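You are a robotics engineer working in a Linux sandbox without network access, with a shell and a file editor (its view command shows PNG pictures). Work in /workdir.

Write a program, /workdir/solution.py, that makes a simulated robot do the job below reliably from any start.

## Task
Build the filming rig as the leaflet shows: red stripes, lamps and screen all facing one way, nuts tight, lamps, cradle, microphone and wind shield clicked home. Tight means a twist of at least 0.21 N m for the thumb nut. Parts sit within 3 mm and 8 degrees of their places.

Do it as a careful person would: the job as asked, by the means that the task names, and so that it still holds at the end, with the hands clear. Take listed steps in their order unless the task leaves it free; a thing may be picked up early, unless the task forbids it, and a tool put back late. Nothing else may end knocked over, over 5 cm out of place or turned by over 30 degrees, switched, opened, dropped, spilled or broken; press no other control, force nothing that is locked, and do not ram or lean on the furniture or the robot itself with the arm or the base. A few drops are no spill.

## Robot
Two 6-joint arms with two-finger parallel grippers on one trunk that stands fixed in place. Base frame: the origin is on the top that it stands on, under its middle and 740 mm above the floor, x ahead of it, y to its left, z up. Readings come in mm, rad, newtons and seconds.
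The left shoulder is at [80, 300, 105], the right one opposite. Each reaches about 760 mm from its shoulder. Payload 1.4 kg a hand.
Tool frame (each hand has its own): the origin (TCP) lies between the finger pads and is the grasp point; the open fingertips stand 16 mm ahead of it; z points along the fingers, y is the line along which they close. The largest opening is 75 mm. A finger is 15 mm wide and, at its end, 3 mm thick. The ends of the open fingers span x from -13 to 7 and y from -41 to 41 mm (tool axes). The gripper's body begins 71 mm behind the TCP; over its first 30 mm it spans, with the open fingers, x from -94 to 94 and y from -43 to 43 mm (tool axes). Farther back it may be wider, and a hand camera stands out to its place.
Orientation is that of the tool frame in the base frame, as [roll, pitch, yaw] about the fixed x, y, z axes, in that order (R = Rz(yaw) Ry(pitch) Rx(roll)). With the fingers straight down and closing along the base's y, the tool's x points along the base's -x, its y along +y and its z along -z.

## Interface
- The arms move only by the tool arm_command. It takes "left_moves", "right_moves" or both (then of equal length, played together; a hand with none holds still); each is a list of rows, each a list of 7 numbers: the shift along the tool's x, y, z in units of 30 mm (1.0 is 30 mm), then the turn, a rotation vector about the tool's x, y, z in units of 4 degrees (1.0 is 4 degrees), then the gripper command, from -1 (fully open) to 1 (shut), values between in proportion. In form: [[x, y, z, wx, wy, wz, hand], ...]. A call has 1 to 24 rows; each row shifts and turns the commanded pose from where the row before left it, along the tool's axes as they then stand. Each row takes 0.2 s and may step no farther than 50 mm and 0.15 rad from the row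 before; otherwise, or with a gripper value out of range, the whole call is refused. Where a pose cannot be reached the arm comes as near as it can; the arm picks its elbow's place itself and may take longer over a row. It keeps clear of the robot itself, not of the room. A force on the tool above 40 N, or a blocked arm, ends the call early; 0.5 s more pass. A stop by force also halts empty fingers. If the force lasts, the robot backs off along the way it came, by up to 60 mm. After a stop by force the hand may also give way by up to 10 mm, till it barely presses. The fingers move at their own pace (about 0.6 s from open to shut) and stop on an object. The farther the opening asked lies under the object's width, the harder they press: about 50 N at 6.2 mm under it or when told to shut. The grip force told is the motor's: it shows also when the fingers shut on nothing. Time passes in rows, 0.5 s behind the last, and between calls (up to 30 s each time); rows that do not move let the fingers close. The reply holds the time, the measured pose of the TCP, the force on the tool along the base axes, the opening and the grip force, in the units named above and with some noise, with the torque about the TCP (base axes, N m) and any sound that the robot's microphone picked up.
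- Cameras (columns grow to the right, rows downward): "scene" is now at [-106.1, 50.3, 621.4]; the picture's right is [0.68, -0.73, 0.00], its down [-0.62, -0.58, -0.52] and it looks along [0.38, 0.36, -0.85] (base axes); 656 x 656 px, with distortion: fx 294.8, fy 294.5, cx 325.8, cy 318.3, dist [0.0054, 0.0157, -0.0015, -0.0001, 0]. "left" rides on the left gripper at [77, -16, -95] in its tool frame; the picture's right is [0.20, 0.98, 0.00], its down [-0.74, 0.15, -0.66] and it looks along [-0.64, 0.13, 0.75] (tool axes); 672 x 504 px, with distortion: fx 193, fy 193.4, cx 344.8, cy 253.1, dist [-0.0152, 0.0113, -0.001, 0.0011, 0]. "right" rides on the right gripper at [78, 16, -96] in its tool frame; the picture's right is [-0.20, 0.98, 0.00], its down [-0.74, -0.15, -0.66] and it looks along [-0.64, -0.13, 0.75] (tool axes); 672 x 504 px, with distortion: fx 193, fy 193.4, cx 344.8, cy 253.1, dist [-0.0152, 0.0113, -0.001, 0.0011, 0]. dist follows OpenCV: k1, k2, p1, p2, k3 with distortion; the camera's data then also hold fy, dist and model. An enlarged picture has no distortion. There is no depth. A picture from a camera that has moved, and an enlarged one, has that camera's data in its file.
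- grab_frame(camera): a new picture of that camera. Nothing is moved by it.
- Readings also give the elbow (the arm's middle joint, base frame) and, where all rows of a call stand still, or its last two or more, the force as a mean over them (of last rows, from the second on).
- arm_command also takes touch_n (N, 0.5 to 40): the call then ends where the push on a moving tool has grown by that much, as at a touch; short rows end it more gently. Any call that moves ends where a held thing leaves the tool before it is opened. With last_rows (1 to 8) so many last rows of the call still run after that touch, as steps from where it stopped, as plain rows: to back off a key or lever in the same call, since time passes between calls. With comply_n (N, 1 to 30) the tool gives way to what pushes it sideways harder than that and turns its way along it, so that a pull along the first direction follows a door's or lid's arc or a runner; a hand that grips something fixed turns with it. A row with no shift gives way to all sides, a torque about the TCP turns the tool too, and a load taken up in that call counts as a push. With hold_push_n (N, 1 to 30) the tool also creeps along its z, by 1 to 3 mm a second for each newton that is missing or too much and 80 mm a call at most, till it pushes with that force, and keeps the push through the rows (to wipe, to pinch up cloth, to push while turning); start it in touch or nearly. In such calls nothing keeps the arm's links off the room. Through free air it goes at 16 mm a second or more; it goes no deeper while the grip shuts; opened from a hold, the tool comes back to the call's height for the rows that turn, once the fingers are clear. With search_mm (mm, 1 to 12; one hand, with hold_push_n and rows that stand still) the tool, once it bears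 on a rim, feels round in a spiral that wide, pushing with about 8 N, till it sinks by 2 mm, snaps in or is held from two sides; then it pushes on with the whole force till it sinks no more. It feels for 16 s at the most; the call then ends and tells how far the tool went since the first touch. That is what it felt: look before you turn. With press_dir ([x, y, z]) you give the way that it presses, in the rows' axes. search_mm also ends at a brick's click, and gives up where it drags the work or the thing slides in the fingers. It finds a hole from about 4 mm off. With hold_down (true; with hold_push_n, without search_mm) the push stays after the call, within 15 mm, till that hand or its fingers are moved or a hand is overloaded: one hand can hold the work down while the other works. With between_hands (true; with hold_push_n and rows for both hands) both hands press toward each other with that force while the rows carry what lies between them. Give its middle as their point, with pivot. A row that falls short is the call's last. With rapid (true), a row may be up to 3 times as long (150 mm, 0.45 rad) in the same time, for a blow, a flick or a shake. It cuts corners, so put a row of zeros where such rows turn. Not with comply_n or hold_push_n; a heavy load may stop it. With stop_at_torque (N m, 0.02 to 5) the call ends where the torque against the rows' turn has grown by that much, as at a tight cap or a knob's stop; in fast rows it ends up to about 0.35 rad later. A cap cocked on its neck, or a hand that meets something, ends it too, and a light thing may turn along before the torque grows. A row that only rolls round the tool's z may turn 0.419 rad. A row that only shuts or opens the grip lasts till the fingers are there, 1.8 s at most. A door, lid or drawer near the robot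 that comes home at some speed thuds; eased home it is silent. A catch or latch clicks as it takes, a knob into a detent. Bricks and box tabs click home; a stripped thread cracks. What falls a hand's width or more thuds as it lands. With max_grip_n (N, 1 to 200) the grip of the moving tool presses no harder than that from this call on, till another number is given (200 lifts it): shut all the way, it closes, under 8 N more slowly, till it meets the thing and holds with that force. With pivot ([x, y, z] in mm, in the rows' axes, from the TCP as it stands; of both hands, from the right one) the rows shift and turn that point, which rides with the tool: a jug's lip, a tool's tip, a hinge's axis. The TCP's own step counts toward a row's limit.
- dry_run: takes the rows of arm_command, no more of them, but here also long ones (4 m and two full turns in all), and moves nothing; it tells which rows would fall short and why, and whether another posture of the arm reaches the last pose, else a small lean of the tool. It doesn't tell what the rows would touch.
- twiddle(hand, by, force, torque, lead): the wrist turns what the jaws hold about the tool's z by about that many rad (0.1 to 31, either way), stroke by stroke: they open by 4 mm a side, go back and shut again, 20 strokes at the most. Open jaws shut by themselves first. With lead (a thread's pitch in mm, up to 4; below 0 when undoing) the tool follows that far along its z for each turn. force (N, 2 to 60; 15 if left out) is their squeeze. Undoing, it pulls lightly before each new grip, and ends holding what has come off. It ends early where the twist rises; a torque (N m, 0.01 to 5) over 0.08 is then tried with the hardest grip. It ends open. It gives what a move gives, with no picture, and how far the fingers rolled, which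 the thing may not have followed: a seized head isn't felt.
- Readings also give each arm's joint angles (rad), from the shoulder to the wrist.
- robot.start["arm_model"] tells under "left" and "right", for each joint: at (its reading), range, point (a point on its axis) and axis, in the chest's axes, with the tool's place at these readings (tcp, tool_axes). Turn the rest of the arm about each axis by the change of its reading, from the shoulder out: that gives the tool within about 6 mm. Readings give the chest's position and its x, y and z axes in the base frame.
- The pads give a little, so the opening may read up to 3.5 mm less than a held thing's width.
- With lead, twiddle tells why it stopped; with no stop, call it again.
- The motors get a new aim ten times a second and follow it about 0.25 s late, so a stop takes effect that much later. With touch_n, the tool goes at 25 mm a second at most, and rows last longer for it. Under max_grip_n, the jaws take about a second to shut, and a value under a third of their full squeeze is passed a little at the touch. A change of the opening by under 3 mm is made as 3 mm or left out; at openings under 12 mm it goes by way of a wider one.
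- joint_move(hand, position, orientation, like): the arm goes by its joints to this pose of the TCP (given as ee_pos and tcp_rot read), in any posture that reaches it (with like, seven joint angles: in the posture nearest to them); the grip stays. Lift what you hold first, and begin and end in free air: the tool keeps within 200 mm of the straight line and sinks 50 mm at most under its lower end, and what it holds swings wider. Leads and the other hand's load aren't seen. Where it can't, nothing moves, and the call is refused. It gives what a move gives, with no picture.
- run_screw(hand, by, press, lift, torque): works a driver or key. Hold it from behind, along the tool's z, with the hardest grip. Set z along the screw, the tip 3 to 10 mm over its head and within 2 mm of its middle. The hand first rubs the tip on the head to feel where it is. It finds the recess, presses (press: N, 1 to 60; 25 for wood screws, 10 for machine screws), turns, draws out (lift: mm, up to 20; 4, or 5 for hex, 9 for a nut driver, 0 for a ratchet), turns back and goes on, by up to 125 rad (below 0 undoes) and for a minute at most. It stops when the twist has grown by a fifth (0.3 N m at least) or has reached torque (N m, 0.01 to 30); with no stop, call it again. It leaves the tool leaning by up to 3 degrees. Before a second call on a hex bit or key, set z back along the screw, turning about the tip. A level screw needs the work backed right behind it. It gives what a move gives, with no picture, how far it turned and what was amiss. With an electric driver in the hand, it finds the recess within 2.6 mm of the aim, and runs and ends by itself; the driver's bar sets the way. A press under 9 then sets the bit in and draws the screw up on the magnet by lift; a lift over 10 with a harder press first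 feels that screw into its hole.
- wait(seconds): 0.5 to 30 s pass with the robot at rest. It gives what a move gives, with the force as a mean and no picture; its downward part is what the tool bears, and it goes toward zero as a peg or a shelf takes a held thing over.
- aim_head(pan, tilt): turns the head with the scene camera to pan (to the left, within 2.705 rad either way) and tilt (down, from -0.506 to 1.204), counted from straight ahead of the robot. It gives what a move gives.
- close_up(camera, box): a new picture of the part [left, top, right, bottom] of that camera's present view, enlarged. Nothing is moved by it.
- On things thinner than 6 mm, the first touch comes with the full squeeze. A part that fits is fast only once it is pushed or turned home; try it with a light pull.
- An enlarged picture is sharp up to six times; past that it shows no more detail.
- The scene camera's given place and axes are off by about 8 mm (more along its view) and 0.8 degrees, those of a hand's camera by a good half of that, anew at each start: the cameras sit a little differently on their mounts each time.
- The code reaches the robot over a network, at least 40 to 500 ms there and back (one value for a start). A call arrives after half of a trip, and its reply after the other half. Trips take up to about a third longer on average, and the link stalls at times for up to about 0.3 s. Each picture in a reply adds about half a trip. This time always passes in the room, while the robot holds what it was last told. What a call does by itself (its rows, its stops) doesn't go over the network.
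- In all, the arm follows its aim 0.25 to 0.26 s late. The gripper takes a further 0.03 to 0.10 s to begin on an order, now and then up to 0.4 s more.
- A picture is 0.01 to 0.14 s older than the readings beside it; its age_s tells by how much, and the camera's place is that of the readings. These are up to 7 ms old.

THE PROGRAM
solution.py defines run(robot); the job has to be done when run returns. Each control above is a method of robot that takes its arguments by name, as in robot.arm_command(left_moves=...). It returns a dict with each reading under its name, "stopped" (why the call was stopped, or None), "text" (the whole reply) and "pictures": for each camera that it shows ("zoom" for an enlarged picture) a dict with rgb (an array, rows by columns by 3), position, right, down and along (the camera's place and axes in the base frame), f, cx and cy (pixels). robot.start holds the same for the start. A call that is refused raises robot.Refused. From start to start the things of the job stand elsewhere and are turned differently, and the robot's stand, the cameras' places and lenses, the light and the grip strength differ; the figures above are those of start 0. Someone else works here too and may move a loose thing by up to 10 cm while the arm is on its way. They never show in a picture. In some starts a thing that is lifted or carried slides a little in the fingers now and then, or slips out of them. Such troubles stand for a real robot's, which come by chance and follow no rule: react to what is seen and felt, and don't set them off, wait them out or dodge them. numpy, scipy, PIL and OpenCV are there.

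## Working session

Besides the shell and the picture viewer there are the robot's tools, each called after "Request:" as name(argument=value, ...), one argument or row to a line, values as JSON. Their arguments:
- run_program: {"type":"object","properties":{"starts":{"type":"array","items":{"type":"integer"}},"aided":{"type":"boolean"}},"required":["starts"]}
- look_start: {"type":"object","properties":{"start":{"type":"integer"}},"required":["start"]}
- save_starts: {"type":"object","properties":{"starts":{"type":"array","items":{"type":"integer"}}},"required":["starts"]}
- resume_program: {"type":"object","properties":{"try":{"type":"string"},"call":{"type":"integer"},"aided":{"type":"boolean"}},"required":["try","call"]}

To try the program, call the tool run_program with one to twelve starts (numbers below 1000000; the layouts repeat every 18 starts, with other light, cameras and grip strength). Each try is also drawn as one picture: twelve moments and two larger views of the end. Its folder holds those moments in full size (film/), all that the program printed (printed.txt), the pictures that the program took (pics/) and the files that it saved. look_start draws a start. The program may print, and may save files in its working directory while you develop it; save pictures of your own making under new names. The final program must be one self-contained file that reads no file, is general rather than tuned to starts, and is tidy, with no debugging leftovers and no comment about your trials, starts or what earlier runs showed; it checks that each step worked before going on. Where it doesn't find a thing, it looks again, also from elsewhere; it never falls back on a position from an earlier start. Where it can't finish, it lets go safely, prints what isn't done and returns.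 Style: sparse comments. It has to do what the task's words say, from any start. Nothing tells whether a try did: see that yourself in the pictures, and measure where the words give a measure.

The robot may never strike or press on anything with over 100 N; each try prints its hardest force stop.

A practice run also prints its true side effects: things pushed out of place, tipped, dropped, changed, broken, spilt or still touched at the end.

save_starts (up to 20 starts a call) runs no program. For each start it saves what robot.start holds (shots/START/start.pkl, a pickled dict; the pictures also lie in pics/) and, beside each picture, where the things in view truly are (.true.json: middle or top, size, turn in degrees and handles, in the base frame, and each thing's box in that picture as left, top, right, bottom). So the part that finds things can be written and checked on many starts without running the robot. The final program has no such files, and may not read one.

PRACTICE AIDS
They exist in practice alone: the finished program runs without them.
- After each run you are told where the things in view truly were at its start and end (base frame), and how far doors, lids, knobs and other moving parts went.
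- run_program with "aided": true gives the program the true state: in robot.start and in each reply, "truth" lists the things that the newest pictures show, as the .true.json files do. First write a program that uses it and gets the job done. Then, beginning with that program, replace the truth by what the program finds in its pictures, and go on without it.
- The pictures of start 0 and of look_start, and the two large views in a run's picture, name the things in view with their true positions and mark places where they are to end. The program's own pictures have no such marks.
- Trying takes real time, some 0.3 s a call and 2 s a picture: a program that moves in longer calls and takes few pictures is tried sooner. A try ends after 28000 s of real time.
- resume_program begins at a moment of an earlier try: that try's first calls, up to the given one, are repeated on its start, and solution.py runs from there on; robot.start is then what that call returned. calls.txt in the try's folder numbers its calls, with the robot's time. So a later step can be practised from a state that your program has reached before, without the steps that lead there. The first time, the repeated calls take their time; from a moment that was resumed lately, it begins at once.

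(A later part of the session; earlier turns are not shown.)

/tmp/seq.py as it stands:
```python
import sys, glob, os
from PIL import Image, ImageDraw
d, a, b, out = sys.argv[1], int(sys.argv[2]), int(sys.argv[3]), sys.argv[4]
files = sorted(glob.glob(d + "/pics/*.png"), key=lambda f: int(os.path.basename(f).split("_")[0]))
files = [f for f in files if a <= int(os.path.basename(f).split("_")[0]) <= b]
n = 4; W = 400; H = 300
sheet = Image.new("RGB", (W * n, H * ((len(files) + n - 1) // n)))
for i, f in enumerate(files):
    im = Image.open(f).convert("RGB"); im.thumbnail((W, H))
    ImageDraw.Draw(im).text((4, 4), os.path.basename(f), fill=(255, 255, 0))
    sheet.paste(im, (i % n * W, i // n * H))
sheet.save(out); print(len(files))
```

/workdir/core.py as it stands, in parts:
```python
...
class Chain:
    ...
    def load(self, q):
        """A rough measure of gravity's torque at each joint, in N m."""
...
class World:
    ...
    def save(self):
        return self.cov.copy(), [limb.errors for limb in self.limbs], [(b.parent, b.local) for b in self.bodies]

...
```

View /tmp/end039.png

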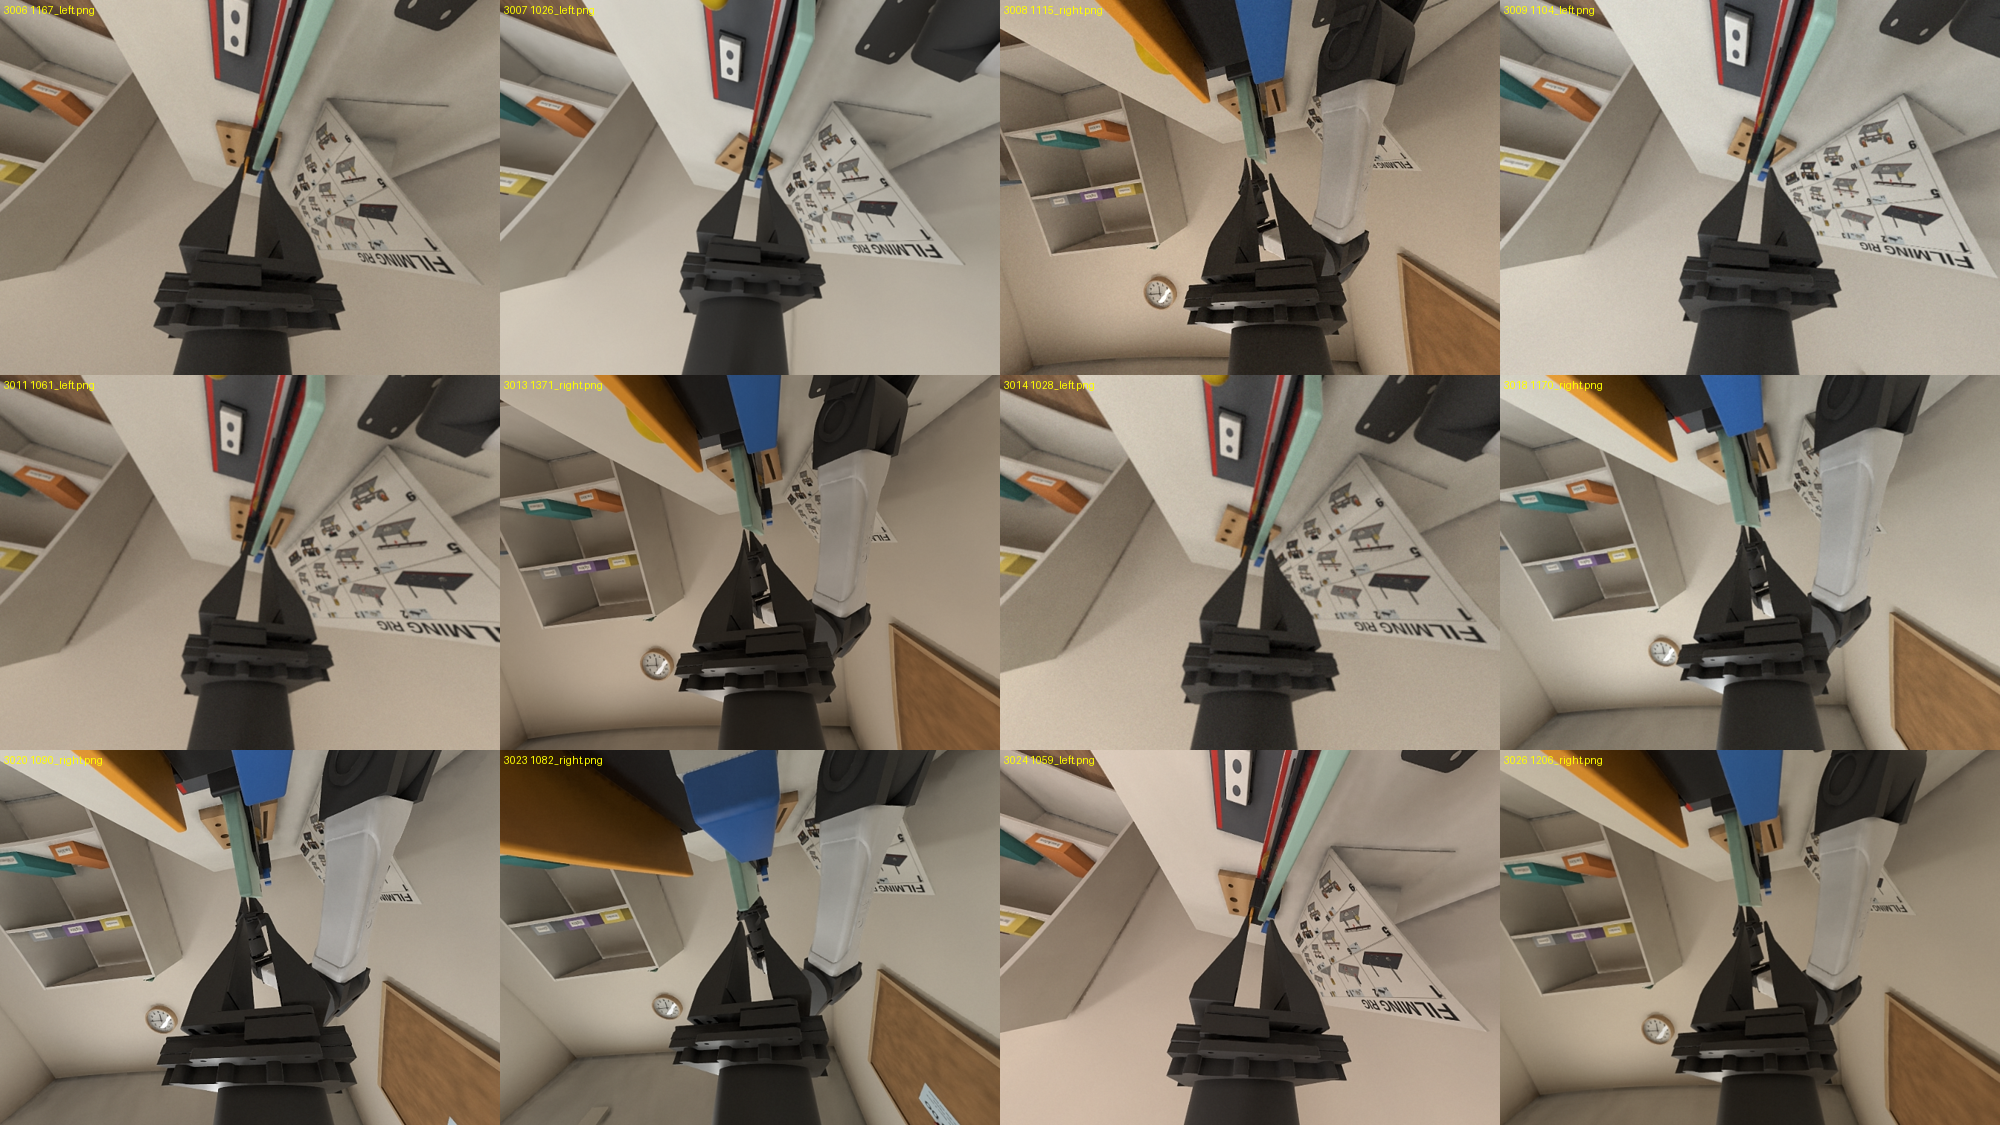

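```bash
cd /workdir && cat > /tmp/cam.py <<'E'
import sys,glob,os,json,numpy as np
d,a,b=sys.argv[1],float(sys.argv[2]),float(sys.argv[3])
calls=[l.split() for l in open(d+'/calls.txt')]
pics=sorted(glob.glob(d+'/pics/*.json'),key=lambda f:int(os.path.basename(f).split('_')[0]))
pics=[p for p in pics if not os.path.basename(p).startswith('000')]
print(len(pics),sum(c[3] in('grab_frame','close_up') for c in calls))
it=iter(pics); line=''; t0=0
for c in calls:
    t=float(c[1]); show=a<=t<=b
    if c[3] in('grab_frame','close_up'):
        f=next(it); j=json.load(open(f))
        if show: print(line); line=''; print(c[0],c[1],os.path.basename(f)[:-5],np.round(j['position']),np.round(j['along'],2),end='  ')
    elif show: line+=' '+{'arm_command':'A','joint_move':'J','wait':'w'}.get(c[3],c[3])+(f'{t-t0:.1f}' if c[3]!='wait' else '')
    t0=t
print(line)
E
python3 /tmp/cam.py runs/039_start3006 1160 1470 | cut -c1-200; python3 /tmp/cam.py runs/039_start3013 1500 1790 | cut -c1-200
```

```text
206 206
 A2.1 w
707 1162.0 765_zoom [112. 507. 238.] [ 0.77  0.08 -0.63]   A1.9 w A1.8 A1.3 A1.0 A0.9 A1.3 A1.2 A2.6 w
718 1176.6 776_left [110. 506. 269.] [ 0.78  0.1  -0.62]   J2.8 A1.4 A5.5 A1.2 w
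724 1188.9 783_left [ 44.  75. 174.] [ 0.88  0.03 -0.48]   A1.8 w
727 1192.1 786_zoom [ 46.  75. 163.] [ 0.88  0.03 -0.47]   A2.1 w
730 1195.7 789_zoom [ 47.  74. 125.] [ 0.88  0.02 -0.47]   A1.5 w A0.9 w A1.4 A1.8 w
738 1205.2 797_left [ 47.  76. 146.] [ 0.88  0.04 -0.47]   J3.2 A4.1 w
742 1214.0 801_left [100. 252. 241.] [ 0.84  0.16 -0.53]   A5.3 w
745 1220.8 804_zoom [ 86. 256. 170.] [ 0.98  0.13 -0.12]   A2.7 w
748 1225.0 807_zoom [ 87. 254. 169.] [ 0.98  0.15 -0.11]   A2.5 w A1.0 w A0.9 w A1.0 w A1.4 A4.3 A4.2 A4.4 A1.1 w
763 1252.1 823_zoom [ 89. 255. 169.] [ 0.98  0.15 -0.12]   A2.7 w
766 1256.2 826_zoom [ 89. 255. 169.] [ 0.98  0.15 -0.12]   A2.5 w A0.9 w A1.0 w A0.9 A1.2 J0.9 J2.1 A5.5 A2.1 w J1.6 A3.9 w
783 1285.2 843_right [ 140. -162.  278.] [ 0.53  0.63 -0.57]   J3.8 A2.5 w
787 1292.9 847_right [235. -86. 281.] [ 0.12  0.82 -0.56]   J3.9 A4.1 w
791 1302.4 851_right [143.  64. 285.] [ 0.74  0.37 -0.56]   J4.3 A2.9 w
795 1311.0 855_right [118.  13. 274.] [ 0.41  0.77 -0.49]   J5.2 A5.5 w J1.9 A2.1 A5.5 A2.7 w
804 1336.6 865_left [229. 147. 267.] [ 0.76 -0.58 -0.3 ]   J5.3 A5.6 A2.9 w
809 1351.8 870_left [371. 151. 181.] [-0.52 -0.8   0.31]   J2.2 A5.6 A1.3 w
814 1362.3 875_right [ 132. -168.  278.] [ 0.82  0.47 -0.33]   A3.6 w
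817 1367.3 878_zoom [ 139. -104.  290.] [ 0.85  0.36 -0.38]   A1.9 w
820 1370.7 881_zoom [152. -83. 291.] [ 0.85  0.36 -0.39]   A2.3 w
823 1374.4 884_zoom [176. -43. 288.] [ 0.85  0.35 -0.39]   A1.6 w A1.4 A1.5 A1.6 w J1.9 A1.2 A5.5 A4.1 w
835 1397.2 897_right [179. -39. 287.] [ 0.85  0.36 -0.38]   J3.6 A5.5 A2.2 w
840 1409.9 902_right [297. -98. 170.] [-0.16  0.83  0.53]   J3.0 A2.1 A5.5 A1.5 w
846 1423.5 908_left [229. 183. 348.] [ 0.49 -0.4  -0.78]   A2.7 w
849 1427.6 911_zoom [237. 147. 333.] [ 0.48 -0.41 -0.77]   A1.7 w
852 1430.8 914_zoom [241. 122. 323.] [ 0.5  -0.4  -0.77]   A2.0 w
855 1434.2 917_zoom [247.  92. 310.] [ 0.5  -0.39 -0.77]   A1.5 w A0.9 w A1.4 A1.4 A3.0 w J1.6 A1.5 A5.6 A1.7 w
869 1457.9 931_left [248.  89. 308.] [ 0.5  -0.38 -0.78]   J2.0 A5.5 w
873 1466.9 936_left [ 92. 255. 218.] [ 0.94  0.15 -0.3 ]   A2.1
250 250
 A3.2 w
887 1503.4 947_left [186. 224. 294.] [ 0.12  0.65 -0.75]   J2.6 A1.7 A5.3 w
892 1514.3 952_left [ 95.  -1. 205.] [ 0.7   0.   -0.72]   A2.1 w
895 1517.8 955_zoom [ 98.  -2. 195.] [ 0.7  -0.   -0.71]   A1.9 w
898 1521.1 959_zoom [ 98.  -1. 160.] [ 0.7  -0.   -0.71]   A1.4 w A1.7 A1.7 w
904 1528.4 965_left [100.  -3. 177.] [ 0.7   0.01 -0.71]   J3.0 A1.5 A5.5 A1.3 A1.5 w
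911 1542.5 972_left [108. 423. 266.] [ 0.76  0.18 -0.62]   A2.7 w J1.4 A1.0 w
917 1550.2 978_left [107. 420. 264.] [ 0.77  0.18 -0.61]   A2.7 w J1.3 A1.0 w
923 1557.8 984_left [107. 420. 263.] [ 0.76  0.19 -0.62]   A2.5 w J1.3 A1.2 w
929 1565.4 990_left [108. 421. 262.] [ 0.76  0.18 -0.63]   A4.7 w A2.1 w A1.1 w J3.0 A1.7 A5.5 A1.9 w
941 1590.2 1002_left [302. 135. 162.] [-0.11 -0.81  0.57]   J2.0 A4.3 w
945 1597.8 1007_right [ 230. -189.  364.] [ 0.52  0.5  -0.7 ]   A2.3 w
948 1601.5 1010_zoom [ 246. -170.  342.] [ 0.45  0.59 -0.67]   A1.8 w
951 1604.7 1013_zoom [ 249. -148.  336.] [ 0.43  0.59 -0.68]   A2.5 w
954 1608.6 1016_zoom [ 245. -104.  326.] [ 0.43  0.61 -0.67]   A1.6 w A1.4 A0.9 A1.7 w J1.8 A5.5 A2.7 w
965 1627.8 1027_right [246. -97. 321.] [ 0.43  0.6  -0.68]   J3.2 A5.5 A1.9 w
970 1639.8 1032_right [ 299. -123.  144.] [0.19 0.86 0.48]   J3.0 A5.5 A1.7 w
975 1651.4 1037_left [349. 176. 308.] [ 0.11 -0.52 -0.85]   A2.9 w
978 1655.7 1040_zoom [346. 139. 297.] [ 0.08 -0.54 -0.84]   A2.0 w
981 1659.1 1043_zoom [342. 116. 289.] [ 0.08 -0.54 -0.84]   A2.4 w
984 1662.8 1046_zoom [336.  84. 282.] [ 0.09 -0.53 -0.84]   A1.7 w A1.4 A1.4 A2.9 w J1.8 A1.5 A5.3 w
995 1682.6 1058_left [337.  80. 275.] [ 0.08 -0.53 -0.85]   J2.9 A5.5 A2.1 A1.5 w
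1001 1696.0 1064_left [ 80. 424. 212.] [ 0.98  0.15 -0.11]   A2.0 w
1004 1699.5 1067_zoom [ 83. 425. 209.] [ 0.98  0.14 -0.15]   A1.6 w
1007 1702.5 1070_zoom [ 83. 425. 208.] [ 0.98  0.14 -0.16]   A1.5 w A0.9 w A0.9 w A1.7 A1.1 A0.8 A0.9 A1.5 A1.1 A2.1 w
1022 1720.0 1085_left [ 85. 426. 222.] [ 0.98  0.14 -0.16]   J3.0 A1.1 A5.4 A3.5 A1.5 w
1029 1735.9 1092_left [ 82. -94. 210.] [ 0.69 -0.01 -0.73]   A1.9 w
1032 1739.1 1095_zoom [ 82. -96. 197.] [ 0.7   0.   -0.72]   A2.0 w
1035 1742.5 1098_zoom [ 83. -96. 160.] [ 0.69  0.   -0.72]   A1.4 w A0.9 w A1.4 A1.7 w
1043 1751.6 1106_left [ 84. -96. 182.] [ 0.69  0.   -0.72]   J2.8 A4.5 w
1047 1760.2 1110_left [108. 143. 265.] [ 0.72  0.11 -0.69]   A2.6 w
1050 1764.2 1113_zoom [106. 143. 255.] [ 0.71  0.12 -0.7 ]   A1.8 w
1053 1767.4 1116_zoom [106. 144. 251.] [ 0.71  0.11 -0.69]   A1.7 w A1.7 A1.1 A0.9 A1.0 A1.1 A2.5 w
1063 1780.0 1127_left [108. 146. 279.] [ 0.73  0.1  -0.67]   J2.8 A4.4 w
1067 1788.6 1131_left [ 121. -102.  161.] [ 0.86 -0.01 -0.52]  
```

```bash
cd /workdir && python3 /tmp/seq.py runs/039_start3006 783 830 /tmp/s1.png; python3 /tmp/seq.py runs/039_start3013 955 1002 /tmp/s2.png
```

```text
9
8
```

View /tmp/s1.png

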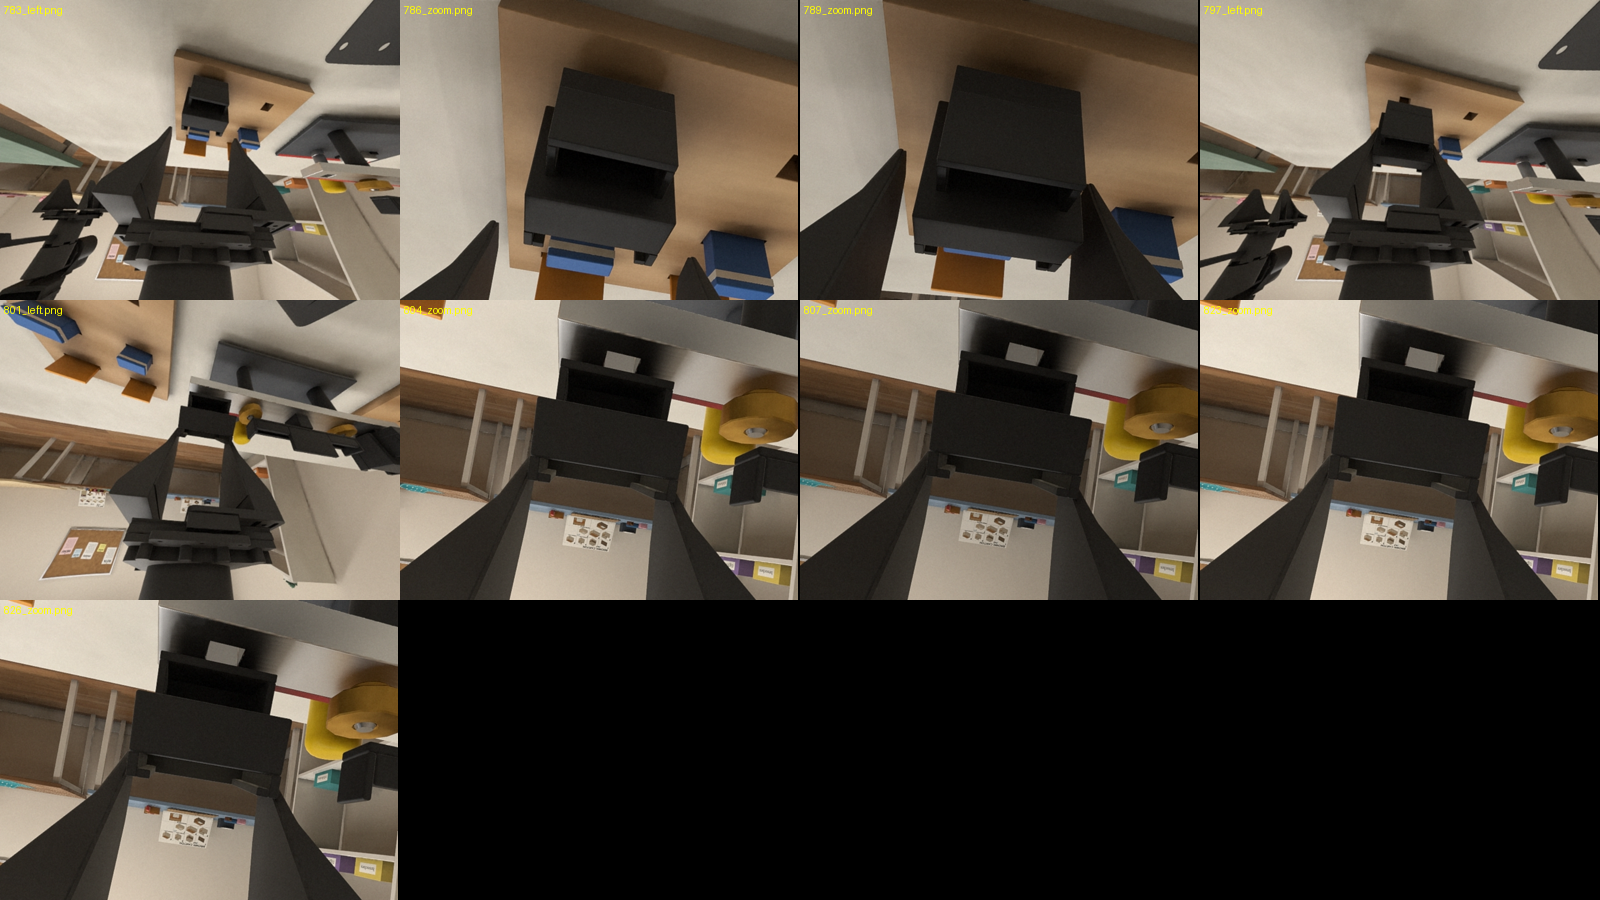

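View /tmp/s2.png

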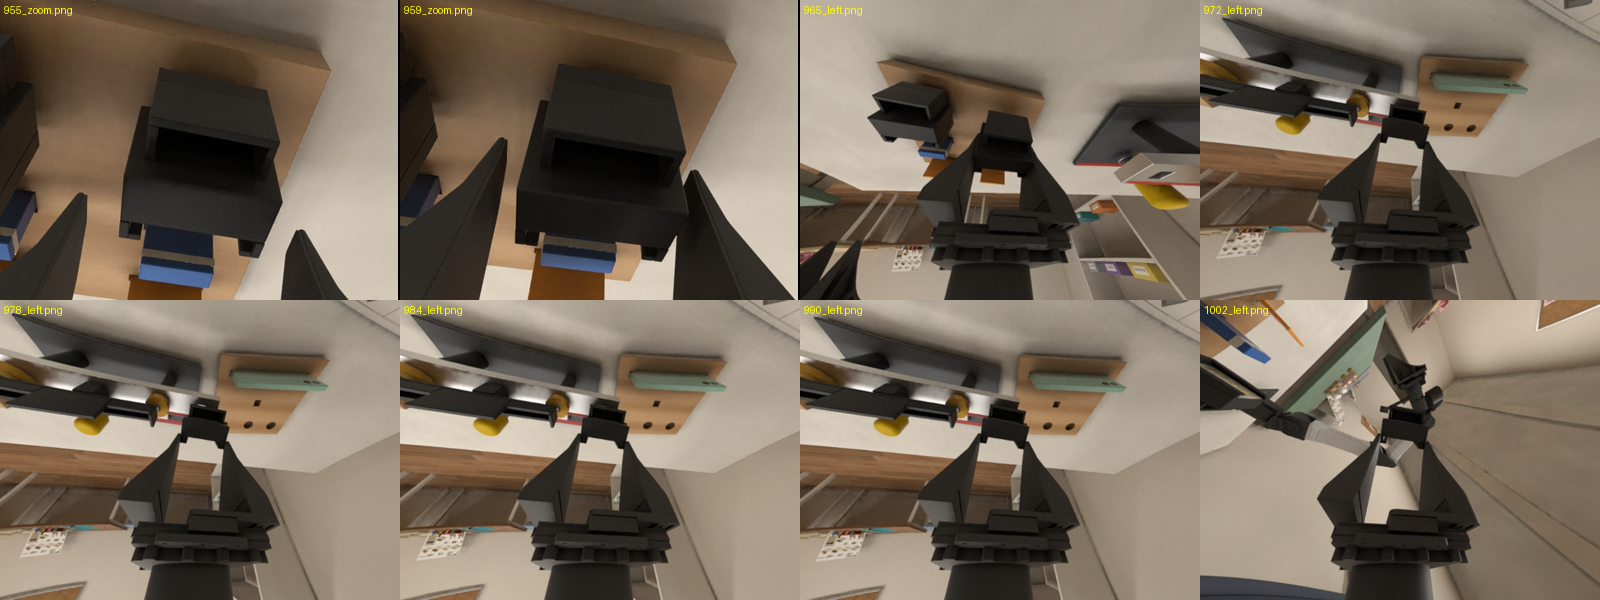

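```bash
cd /workdir && cat src/60*.py; sed -n 1,155p src/30*.py
```

```text
SIGNS = {
    "base": (12, range(-180, 180, 6), [("grey", (-66, 54), both(126)), ("red", (59, 67), both(124))]),
    **dict.fromkeys(("lamp tray", "phone tray"), (20, range(-90, 90, 6), [("wood", both(81), both(91))])),
    "bar": (14, range(-90, 90, 2), [("red", (13, 18), both(153))]),
    "remote": (18, range(-90, 90, 15), [("grey", both(4), both(4, -11)), ("grey", both(4), both(4, 11))]),
    "nut": (11, [0], [("brass", both(11), both(11))]),
    "shield": (18, [0], [("yellow", both(13), both(13))]),
}
TABLE, CELL = np.array([(-60, -360), (660, 1060)]), 2.0


class Eye:
    """Looks with a camera and tells the world what it sees."""

    def __init__(self, robot, world, name, camera):
        self.robot, self.world, self.name, self.camera = robot, world, name, camera
        first = robot.start["pictures"][name]
        self.white = self.table_colour(View(first, camera, 1))
        self.lens = View(first, camera, self.white)

    def table_colour(self, view):
        grid = np.mgrid[200:450:5, -300:300:5, 0:1].reshape(3, -1).T + view.pose[1, 3] * EY
        uv, depth = view.project(grid)
        rgb = view.rgb[tuple(uv[view.inside(uv) & (depth > 0)].astype(int).T[::-1])]
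        level = rgb.min(1)
        return np.median(rgb[level > np.percentile(level, 55)], axis=0)

    def picture(self, points=None):
        """A new picture, enlarged to hold these points if any are given."""
        for arm in self.world.limbs:
            arm.pause()
        robot, size = self.robot, self.lens.size
        if points is None:
            picture = robot.grab_frame(camera=self.name)["pictures"][self.name]
        else:
            uv = self.lens.project(points)[0].clip(0, size)
            half = size * np.clip((np.ptp(uv, axis=0) / size).max() / 2 + 0.02, 1 / 10, 0.5)
            middle = ((uv.min(0) + uv.max(0)) / 2).clip(half, size - half)
            picture = robot.close_up(camera=self.name, box=[int(v) for v in np.r_[middle - half, middle + half]])["pictures"]["zoom"]
        return View(picture, self.camera, self.white)

    def fit(self, view, bodies, least=0.5, doubts=()):
        """Fits bodies; a fit under `least` is not taken in.

        Each doubt, a share and a function that loosens the state, is tried as well while the fit is under that share.
        """
        world = self.world
        first = world.save()
        best = world.fit(view, bodies), world.save()
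        for enough, loosen in doubts:
            if not best[0] > enough:
                world.restore(first)
                loosen()
                share = world.fit(view, bodies)
                if share > np.nan_to_num(best[0]) + 0.06:
                    best = share, world.save()
        world.restore(best[1] if best[0] >= least else first)
        return best[0]

    def votes(self, view, body):
        """The votes of a body's edges that it is where it is thought to be, and all of their votes."""
        e = Edges(view, [body], [b for b in self.world.known() if b is not self.camera])
        if len(e.uv) < 12:
            return np.nan, np.nan
        scale = view.f[0] / e.depth
        e.measure(3 + scale)
        vote = np.bincount(e.edge)[e.edge] ** -0.5
        return e.match(0 * scale, np.maximum(1.3, 0.6 * scale))[1] @ vote, vote.sum()

    def agreement(self, view, body):
        return np.divide(*self.votes(view, body))

    def hidden(self, points):
        """The share of some points that things stand in front of."""
        eye = self.camera.pose[:3, 3]
        return np.any([b.shape.hides(apply(inv(b.pose), points), apply(inv(b.pose), eye), 0) for b in self.world.things()
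                       if b.kind != "head"], axis=0).mean()

    def in_plain_view(self, view, body):
        uv, depth = view.project(apply(body.pose, body.shape.skin))
        others = [b for b in self.world.known() if b not in self.world.family(body) and b is not self.camera]
        free = self.uncovered(view, others)[tuple(uv.clip(0, view.size - 1).astype(int).T[::-1])]
        return np.mean((free > 0) & (depth > 25) & (depth < 350)) > 0.5

    def uncovered(self, view, bodies):
        """Where the picture is valid and shows none of these bodies."""
        mask = view.valid.copy()
        for b in bodies:
            for _, corners in b.shape.solids:
                uv, depth = view.project(apply(b.pose, corners))
                if (depth > 5).sum() > 2:
                    hull = cv2.convexHull(uv[depth > 5].clip(-3000, 3000).astype(np.int32))
                    cv2.fillConvexPoly(mask, hull, 0)
        return cv2.erode(mask, np.ones((5, 5), np.uint8))

    def sightings(self, view, sign, others):
        """The likeliest (score, x, y, yaw) of a pattern of paints, on a top view of the table."""
        height, yaws, patches = sign
        x, y = np.meshgrid(*(np.arange(lo, hi, CELL) for lo, hi in TABLE.T))
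        uv, depth = view.project(np.dstack([x, y, 0 * x + height]))
        uv = np.where(depth[..., None] > 30, uv, -9).astype(np.float32)
        eye = view.pose[:3, 3]
        seen = cv2.remap(self.uncovered(view, others), uv, None, cv2.INTER_NEAREST, borderValue=0)
        seen = np.float32(seen * (np.hypot(x - eye[0], y - eye[1]) < 1.7 * eye[2]))
        if not seen.any():
            return []
        rgb = cv2.remap(view.rgb, uv, None, cv2.INTER_LINEAR)
        layers = np.float32(np.dstack([seen] + [paint_match(rgb, paint) * seen for paint, _, _ in patches]))
        left, top, w, h = cv2.boundingRect(np.uint8(seen))
        middle, n = np.array([left + w / 2, top + h / 2]), int(np.hypot(w, h) / 2)
        pad = int(max(np.abs([xs, ys]).max() for _, xs, ys in patches) / CELL) + 16
        found = []
        for yaw in yaws:
            R = rot(EZ * yaw * DEG)[:2, :2]
            turned = cv2.warpAffine(layers, np.c_[R, middle - R @ (n + pad, n + pad)], (2 * (n + pad),) * 2,
                                    flags=cv2.INTER_LINEAR | cv2.WARP_INVERSE_MAP)
            sums = cv2.integral(turned, sdepth=cv2.CV_32F)

            def total(xs, ys, grow, layer):
                (x0, x1), (y0, y1) = np.rint((np.array([xs, ys]) + (-grow, grow)) / CELL + 0.5).astype(int) + pad
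                parts = [sums[j:j + 2 * n:2, i:i + 2 * n:2, [0, layer]] for j in (y0, y1) for i in (x0, x1)]
                return parts[0] - parts[1] - parts[2] + parts[3], (x1 - x0) * (y1 - y0)

            score = 1
            for k, (_, xs, ys) in enumerate(patches):
                gap = 4 + 0.04 * min(np.ptp(xs), np.ptp(ys))
                (inner, area), (near, near_area), (far, far_area) = (total(xs, ys, i * gap, k + 1) for i in range(3))
                ring, ring_area = far - near, far_area - near_area
                on = inner[..., 1] / np.maximum(inner[..., 0], 0.7 * area)
                off = ring[..., 1] / np.maximum(ring[..., 0], 1)
                score = score * (on - 1.6 * off).clip(0) ** (1 / len(patches)) * (ring[..., 0] > 0.4 * ring_area)
            score = np.float32(score)
            for i, j in np.argwhere((score > 0.2) & (score == cv2.dilate(score, np.ones((9, 9)))))[:50]:
                found.append((score[i, j], *TABLE[0] + CELL * (middle + R @ (2 * j - n, 2 * i - n)), yaw))
        apart = []
        for sighting in sorted(found, reverse=True):
            at = np.array(sighting[1:3])
            if np.abs(at - TABLE).min() > 110 and all(norm(at - other[1:3]) > 25 + (pad - 16) * CELL / 2 for other in apart):
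                apart.append(sighting)
        return [sighting for sighting in apart[:3] if sighting[0] > 0.55 * apart[0][0]]

    def find(self, view, body):
        """Searches a picture for a thing that stands on the table."""
        world = self.world
        first, group = world.save(), world.family(body)
        others = [b for b in world.known() if b not in group and b is not self.camera]
        best = (0.55 if body.kind in PARTS else 0.48), first
        for _, x, y, yaw in self.sightings(view, SIGNS[body.kind], others):
            turns = (0, 90, 180, 270) if "tray" in body.kind else (0, 180) if body.kind in ("bar", "remote") else (0,)
            for turn in sorted(turns, key=lambda turn: abs(wrap(yaw + turn))):
                world.restore(first)
                pose = frame((x, y, 0), yaw=yaw + turn)
                if body.kind == "bar" and turn:
                    pose = pose @ frame((-30.4, 0, 0))
                world.put(body, None, pose, (60, 60, 0), (0, 0, 0 if body.kind == "shield" else 20))
                across = np.linalg.svd([pose[:3, 3] - self.camera.pose[:3, 3]])[2][1:]
                rows = world.relative(body, self.camera, pose[:3, 3])
                world.measure(np.vstack([across @ rows[:3], rows[5]]), np.zeros(3), (4, 4, 4 * DEG))
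                share = world.fit(view, group)
                if share > best[0] + 0.04:
                    best = share, world.save()
                if best[0] > 0.62:
                    break
        world.restore(best[1])
        return best[1] is not first


def ramp(x, lo, hi):
    return np.clip((x - lo) / (hi - lo), 0, 1)


def paint_match(rgb, paint):
    """How well colours, as fractions of the table's white, match a paint."""
    r, g, b = np.moveaxis(np.log(rgb + 0.03), -1, 0)
    level, warm, pink = (r + g + b) / 3, r - b, r - g
    if paint in ("dark", "glass"):
        return ramp(level, -0.55, -0.85) * ramp(np.abs(warm), 0.65, 0.4)
    if paint == "grey":
        return ramp(level, -0.15, -0.35) * ramp(np.abs(warm), 0.5, 0.3)
    if paint == "light":
        return ramp(level, -1.0, -0.6) * ramp(np.abs(warm), 0.4, 0.25)
    if paint == "red":
        return ramp(pink, 0.25, 0.5) * ramp(g - b, 0.4, 0.25)
    if paint == "wood":
        return ramp(warm, 0.15, 0.3) * ramp(warm, 1.1, 0.85) * ramp(pink, 0.03, 0.1) * ramp(g - b, 0.03, 0.1)
    if paint == "blue":
        return ramp(warm, -0.1, -0.3)
    if paint == "orange":
        return ramp(warm, 0.65, 0.95) * ramp(g - b, 0.3, 0.5)
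    if paint == "brass":
        return ramp(warm, 0.4, 0.65) * ramp(g - b, 0.2, 0.4) * ramp(pink, 0.08, 0.16)
    if paint == "yellow":
        return ramp(g - b, 0.5, 0.9) * ramp(pink, 0.3, 0.2)
    if paint == "pale yellow":
        return ramp(g - b, 0.02, 0.12) * ramp(pink, 0.4, 0.3)
    if paint == "mint":
        return ramp(pink, -0.04, -0.12) * ramp(g - b, -0.15, -0.05)
    return np.ones_like(level)


def pose_of(picture):
    """A camera's pose as the readings have it: x right, y down, z along."""
    return frame(picture["position"], Rotation.from_matrix(np.c_[picture["right"], picture["down"], picture["along"]]).as_matrix())


class View:
    """A picture without distortion, its colours as fractions of white, seen by a camera at rest."""

    def __init__(self, picture, camera, white):
        rgb = np.ascontiguousarray(picture["rgb"])
        self.camera = camera
        self.f = np.array([picture["f"], picture.get("fy", picture["f"])])
        self.c = np.array([picture["cx"], picture["cy"]])
        self.size = np.array(rgb.shape[1::-1])
        if picture.get("dist") is not None:
            K = np.array([[self.f[0], 0, self.c[0]], [0, self.f[1], self.c[1]], [0, 0, 1]])
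            maps = cv2.initUndistortRectifyMap(K, np.asarray(picture["dist"], float), None, K, tuple(self.size), cv2.CV_32FC1)
            rgb = cv2.remap(rgb, *maps, cv2.INTER_CUBIC, borderValue=0)
            self.valid = cv2.remap(np.ones(rgb.shape[:2], np.uint8), *maps, cv2.INTER_NEAREST, borderValue=0)
        else:
            self.valid = np.ones(rgb.shape[:2], np.uint8)
        self.valid = cv2.erode(self.valid, np.ones((9, 9), np.uint8), borderValue=0)
        self.rgb = rgb / np.float32(white)

    @property
    def pose(self):
        return self.camera.pose

    def project(self, points):
        p = apply(inv(self.pose), points)
        return p[..., :2] / np.maximum(p[..., 2:], 1e-3) * self.f + self.c, p[..., 2]

    def inside(self, uv):
        col, row = np.clip(uv, 0, self.size - 1).astype(int).T
        return self.valid[row, col] > 0

    def cover(self, points, radius):
        """Leaves out what lies behind balls round these points."""
        for uv, depth in zip(*self.project(points)):
            if depth > radius:
                cv2.circle(self.valid, uv.astype(int).tolist(), int(radius * self.f[0] / depth), 0, -1)


class Edges:
    """The visible edge points of some bodies in a view, and the picture's edges near them."""

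    def __init__(self, view, bodies, blockers, most=700):
        eye = view.pose[:3, 3]
        parts = []
        for k, body in enumerate(bodies):
            s = body.shape.samples(apply(inv(body.pose), eye))
            R = body.pose[:3, :3]
            s = np.c_[apply(body.pose, s[:, :3]), s[:, 3:6] @ R.T, s[:, 6:9] @ R.T, s[:, 9:12] @ R.T,
                      s[:, 12], s[:, 13] + 1000 * k, np.full(len(s), k)]
            uv, depth = view.project(s[:, :3])
            keep = view.inside(uv) & (depth > 25)
            s, uv = s[keep], uv[keep]
            cell = np.floor(uv / 3) @ (1, 1000) + s[:, 13] * 1e6
            parts.append(s[np.sort(np.unique(cell, return_index=True)[1])])
        s = np.vstack(parts)
        hidden = np.zeros(len(s), bool)
        for other in blockers:
            T = inv(other.pose)
            own = np.array([b is other for b in bodies])[s[:, 14].astype(int)]
            for group, lift, margin in ((own, 0.3 + other.shape.bevel / 2, -0.05), (~own, 1.2, 0.6)):
                i = np.flatnonzero(group & ~hidden)
                hidden[i] = other.shape.hides(apply(T, s[i, :3] + lift * s[i, 9:12]), apply(T, eye), margin)
        s = s[~hidden]
        tangent = view.project(s[:, :3] + 0.1 * s[:, 3:6])[0] - view.project(s[:, :3])[0]
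        s = s[norm(tangent, axis=1) * view.project(s[:, :3])[1] > 0.02 * view.f[0]]
        if len(s) > most:
            per_edge = np.unique(s[:, 13], return_inverse=True, return_counts=True)
            chance = per_edge[2][per_edge[1]] ** -0.5
            total = np.floor(np.cumsum(np.minimum(1, chance * most / chance.sum())))
            s = s[np.diff(total, prepend=0) > 0]
        self.view, self.points, self.paint, self.owner = view, s[:, :3], s[:, 12], s[:, 14].astype(int)
        self.edge = np.unique(s[:, 13], return_inverse=True)[1]
        self.uv, self.depth = view.project(self.points)
        self.tangent = unit(view.project(self.points + 0.1 * s[:, 3:6])[0] - self.uv)
        n = self.tangent[:, ::-1] * (1, -1)
        side = ((view.project(self.points + 0.1 * s[:, 6:9])[0] - self.uv) * n).sum(1)
        self.normal = n = n * np.where(side < 0, -1, 1)[:, None]
        slope = np.c_[n * view.f, -((self.uv - view.c) * n).sum(1)] / self.depth[:, None]
        self.slope = slope @ view.pose[:3, :3].T

    def jacobian(self):
        return np.c_[self.slope, np.cross(self.points, self.slope)]

    def measure(self, reach, peaks=5):
        """Finds the strongest edges within reach (pixels) along each normal, with the right paint inside."""
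        self.step = step = float(np.clip(np.median(reach) / 18, 0.8, 4))
        half = int(min(reach.max() / step, 60)) + 5
        s = np.arange(-half, half + 1) * step
        image = cv2.GaussianBlur(self.view.rgb, (0, 0), 0.6 * step + 0.2)
        profile = 0
        for t in (-2, -1, 0, 1, 2):
            at = (self.uv + t * max(1, step / 2) * self.tangent)[:, None] + s[:, None] * self.normal[:, None]
            profile = profile + cv2.remap(image, at.astype(np.float32), None, cv2.INTER_LINEAR, borderMode=cv2.BORDER_REPLICATE) / 5
        change = profile[:, 2:] - profile[:, :-2]
        grad = norm(change, axis=2)
        level = np.maximum(profile[:, 2:], profile[:, :-2]).mean(2) + 0.12
        a, b, c = grad[:, :-2], grad[:, 1:-1], grad[:, 2:]
        where = s[2:-2] + step * np.clip(0.5 * (a - c) / np.minimum(a - 2 * b + c, -1e-9), -0.5, 0.5)
        contrast = (b / level[:, 1:-1]) ** 2
        strength = contrast / (contrast + 0.05 ** 2) * (b >= a) * (b > c) * (np.abs(where) < reach[:, None] + 2)
        for k in np.unique(self.paint).astype(int):
            rows = self.paint == k
            match = paint_match(profile[rows], PAINTS[k])
            inner = np.c_[match[:, 5:], match[:, -1]]
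            strength[rows] *= 0.05 + 0.95 * np.maximum(match[:, 4:], inner)
        near = strength * (1 - 0.3 * np.abs(where) / (reach[:, None] + 2))
        best = np.argsort(-near, axis=1)[:, :peaks]
        self.where = np.take_along_axis(where, best, 1).astype(np.float32)
        self.strength = np.take_along_axis(strength, best, 1).astype(np.float32)

    def match(self, shift, width):
        """For rows of predicted shifts: each point's best nearby edge and how well it agrees."""
        agree = self.strength * np.exp(-0.5 * ((self.where - np.float32(shift)[..., None]) / np.float32(width)[:, None]) ** 2)
        best = agree.argmax(-1)
        return self.where[np.arange(len(self.uv)), best], agree.max(-1)
```

```bash
cd /workdir && python3 - <<'E'
from PIL import Image
import numpy as np
fs=['runs/039_start3006/pics/797_left.png','runs/039_start3006/pics/801_left.png','runs/039_start3013/pics/965_left.png','runs/039_start3013/pics/972_left.png']
sheet=Image.new('RGB',(1600,1200))
for i,f in enumerate(fs):
    im=Image.open(f).convert('RGB').crop((250,110,450,260)).resize((800,600),Image.BICUBIC)
    im=Image.fromarray((255*(np.array(im)/255)**0.55).astype('u1'))
    sheet.paste(im,(i%2*800,i//2*600))
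sheet.save('/tmp/s3.png')
E
grep -n "lamp" src/25*.py | head
```

```text
42:def lamp_shape():
116:    "lamp": lamp_shape(),
119:    "lamp tray": tray_shape([(x, y, *half) for x, *half in ((-50, 7.1, 7.1), (10, 7.1, 19.2), (60, 3, 24.2)) for y in (-48, 48)]),
```

View /tmp/s3.png

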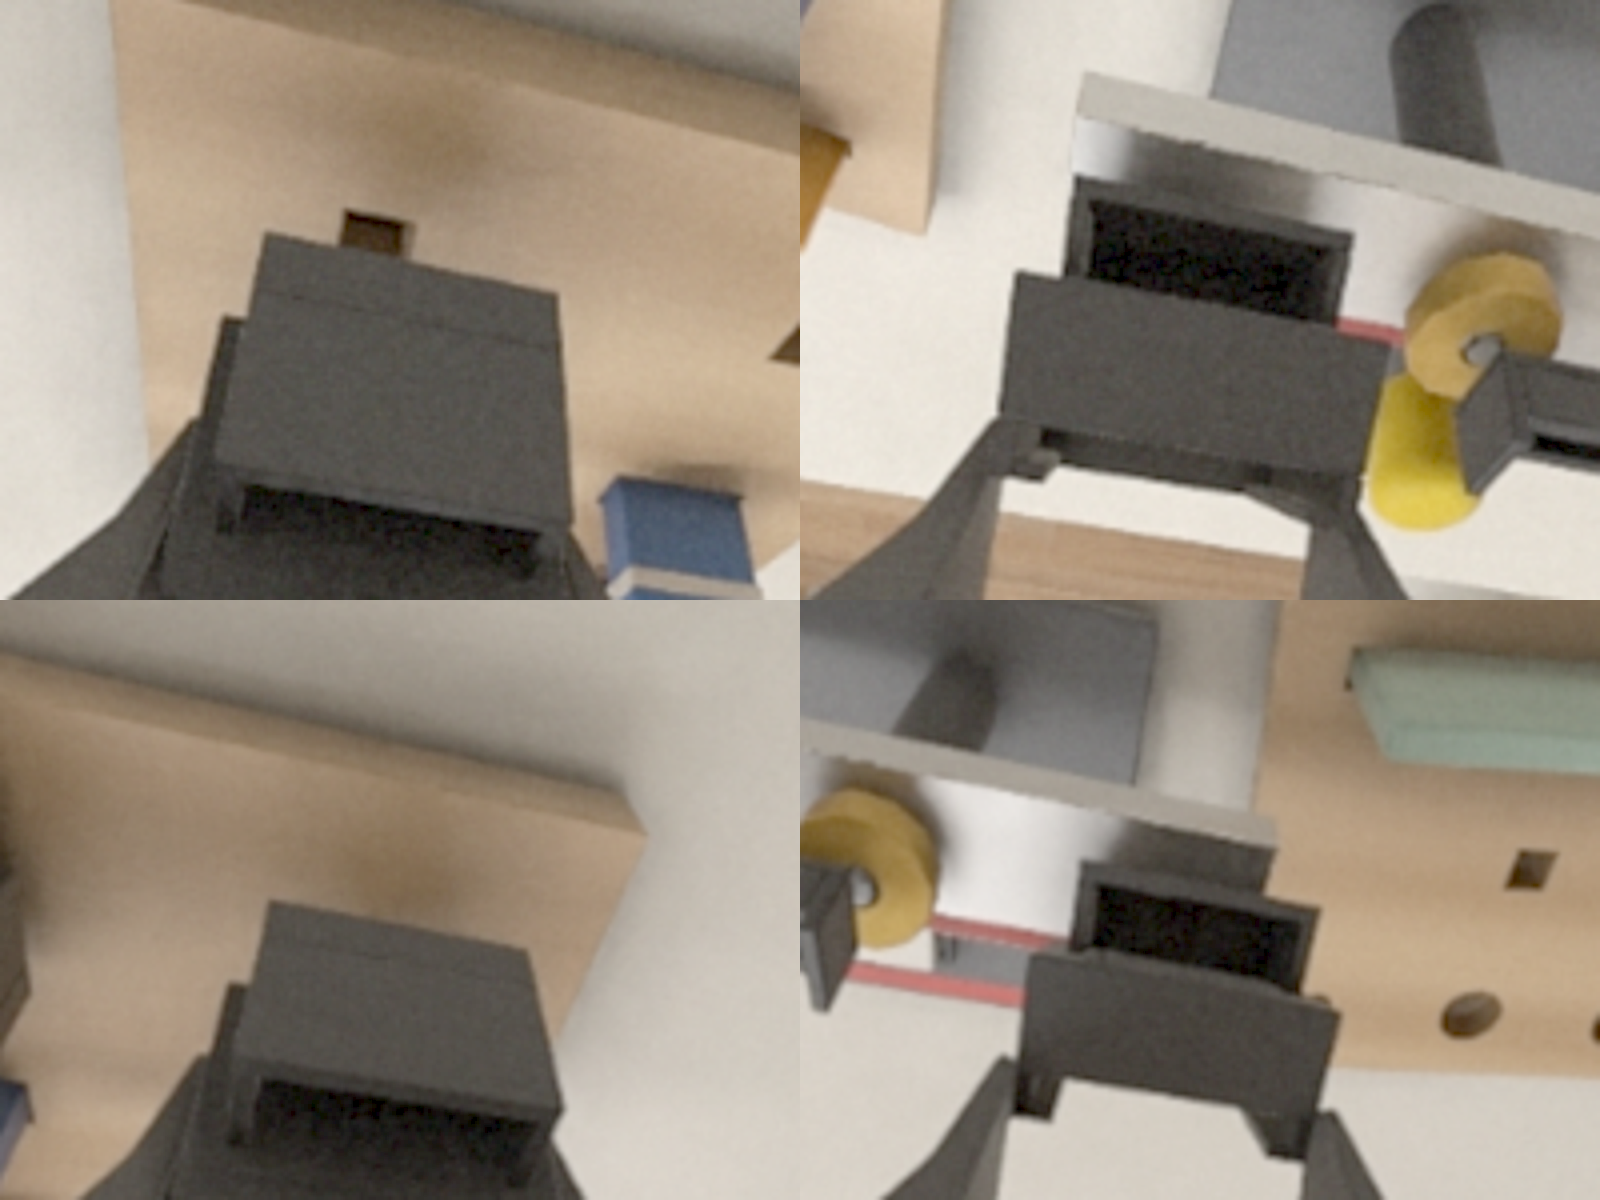

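```bash
cd /workdir && cmp solution.py old/core_039.py && echo same && wc -l solution.py && python3 -c "import ast;ast.parse(open('solution.py').read());print('parses')" && grep -n "open(\|np.load\|pickle\|imwrite\|truth\|\.save(" solution.py | head -20; grep -n "#" solution.py | wc -l; ls runs | tail -20
```

```text
same
2445 solution.py
parses
809:        first, ways = self.save(), self.ways(bodies, view.camera)
1202:        first = world.save()
1203:        best = world.fit(view, bodies), world.save()
1210:                    best = share, world.save()
1299:        first, group = world.save(), world.family(body)
1315:                    best = share, world.save()
1917:        first, middle = self.world.save(), frame(body.shape.middle)
1926:        first, weighed = world.save(), []
1935:                weighed.append((score, body.pose, world.save()))
19
037_start2037
038_start2014
038_start2016
038_start2018
038_start2033
038_start2036
038_start2037
038_start2054
039_start3006
039_start3007
039_start3008
039_start3009
039_start3011
039_start3013
039_start3014
039_start3018
039_start3020
039_start3023
039_start3024
039_start3026
```

```bash
cd /workdir && grep -n "#" solution.py | cut -c1-200 | head -120
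```

```text
553:        self.range[2, 0] = 26 * DEG     # a straight elbow is hard to steer
627:        self.astray = None      # where it was last seen, once it has fallen
628:        self.homes = []         # (parent, local) of its slot and its seat
904:        self.errand, self.snags = self.pose, []     # the pose it last set out for, and those that have led to trouble
1324:    pose: np.ndarray        # the tool's, in the part's frame
1327:    drop: float = 0         # how far the part is left to slide home by itself
1328:    final: bool = False     # whether it is meant for setting the part in
1337:    grasps: list            # those that suit its seat
1338:    pinches: list           # (axis, width, points) of all places where it can be held at all
1339:    entry: float            # height over its seat at which it enters what takes it
1340:    turns: tuple = (0,)     # turns about its axis that change nothing
1343:    rim: float = 0          # how far a wall beside the entry stands higher
1397:FAR = 65    # how far short of a part the other hand first stops, its errors being unknown there
2093:    # Picking up
2104:        # The part has to be laid down another way first.
2210:    # Changing hands
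2252:    # Setting in
2283:            if seat.body is self.phone:     # the hand's camera sees it only end on
2369:    # The nuts; headings count from the line between the arm's foot and the post
```

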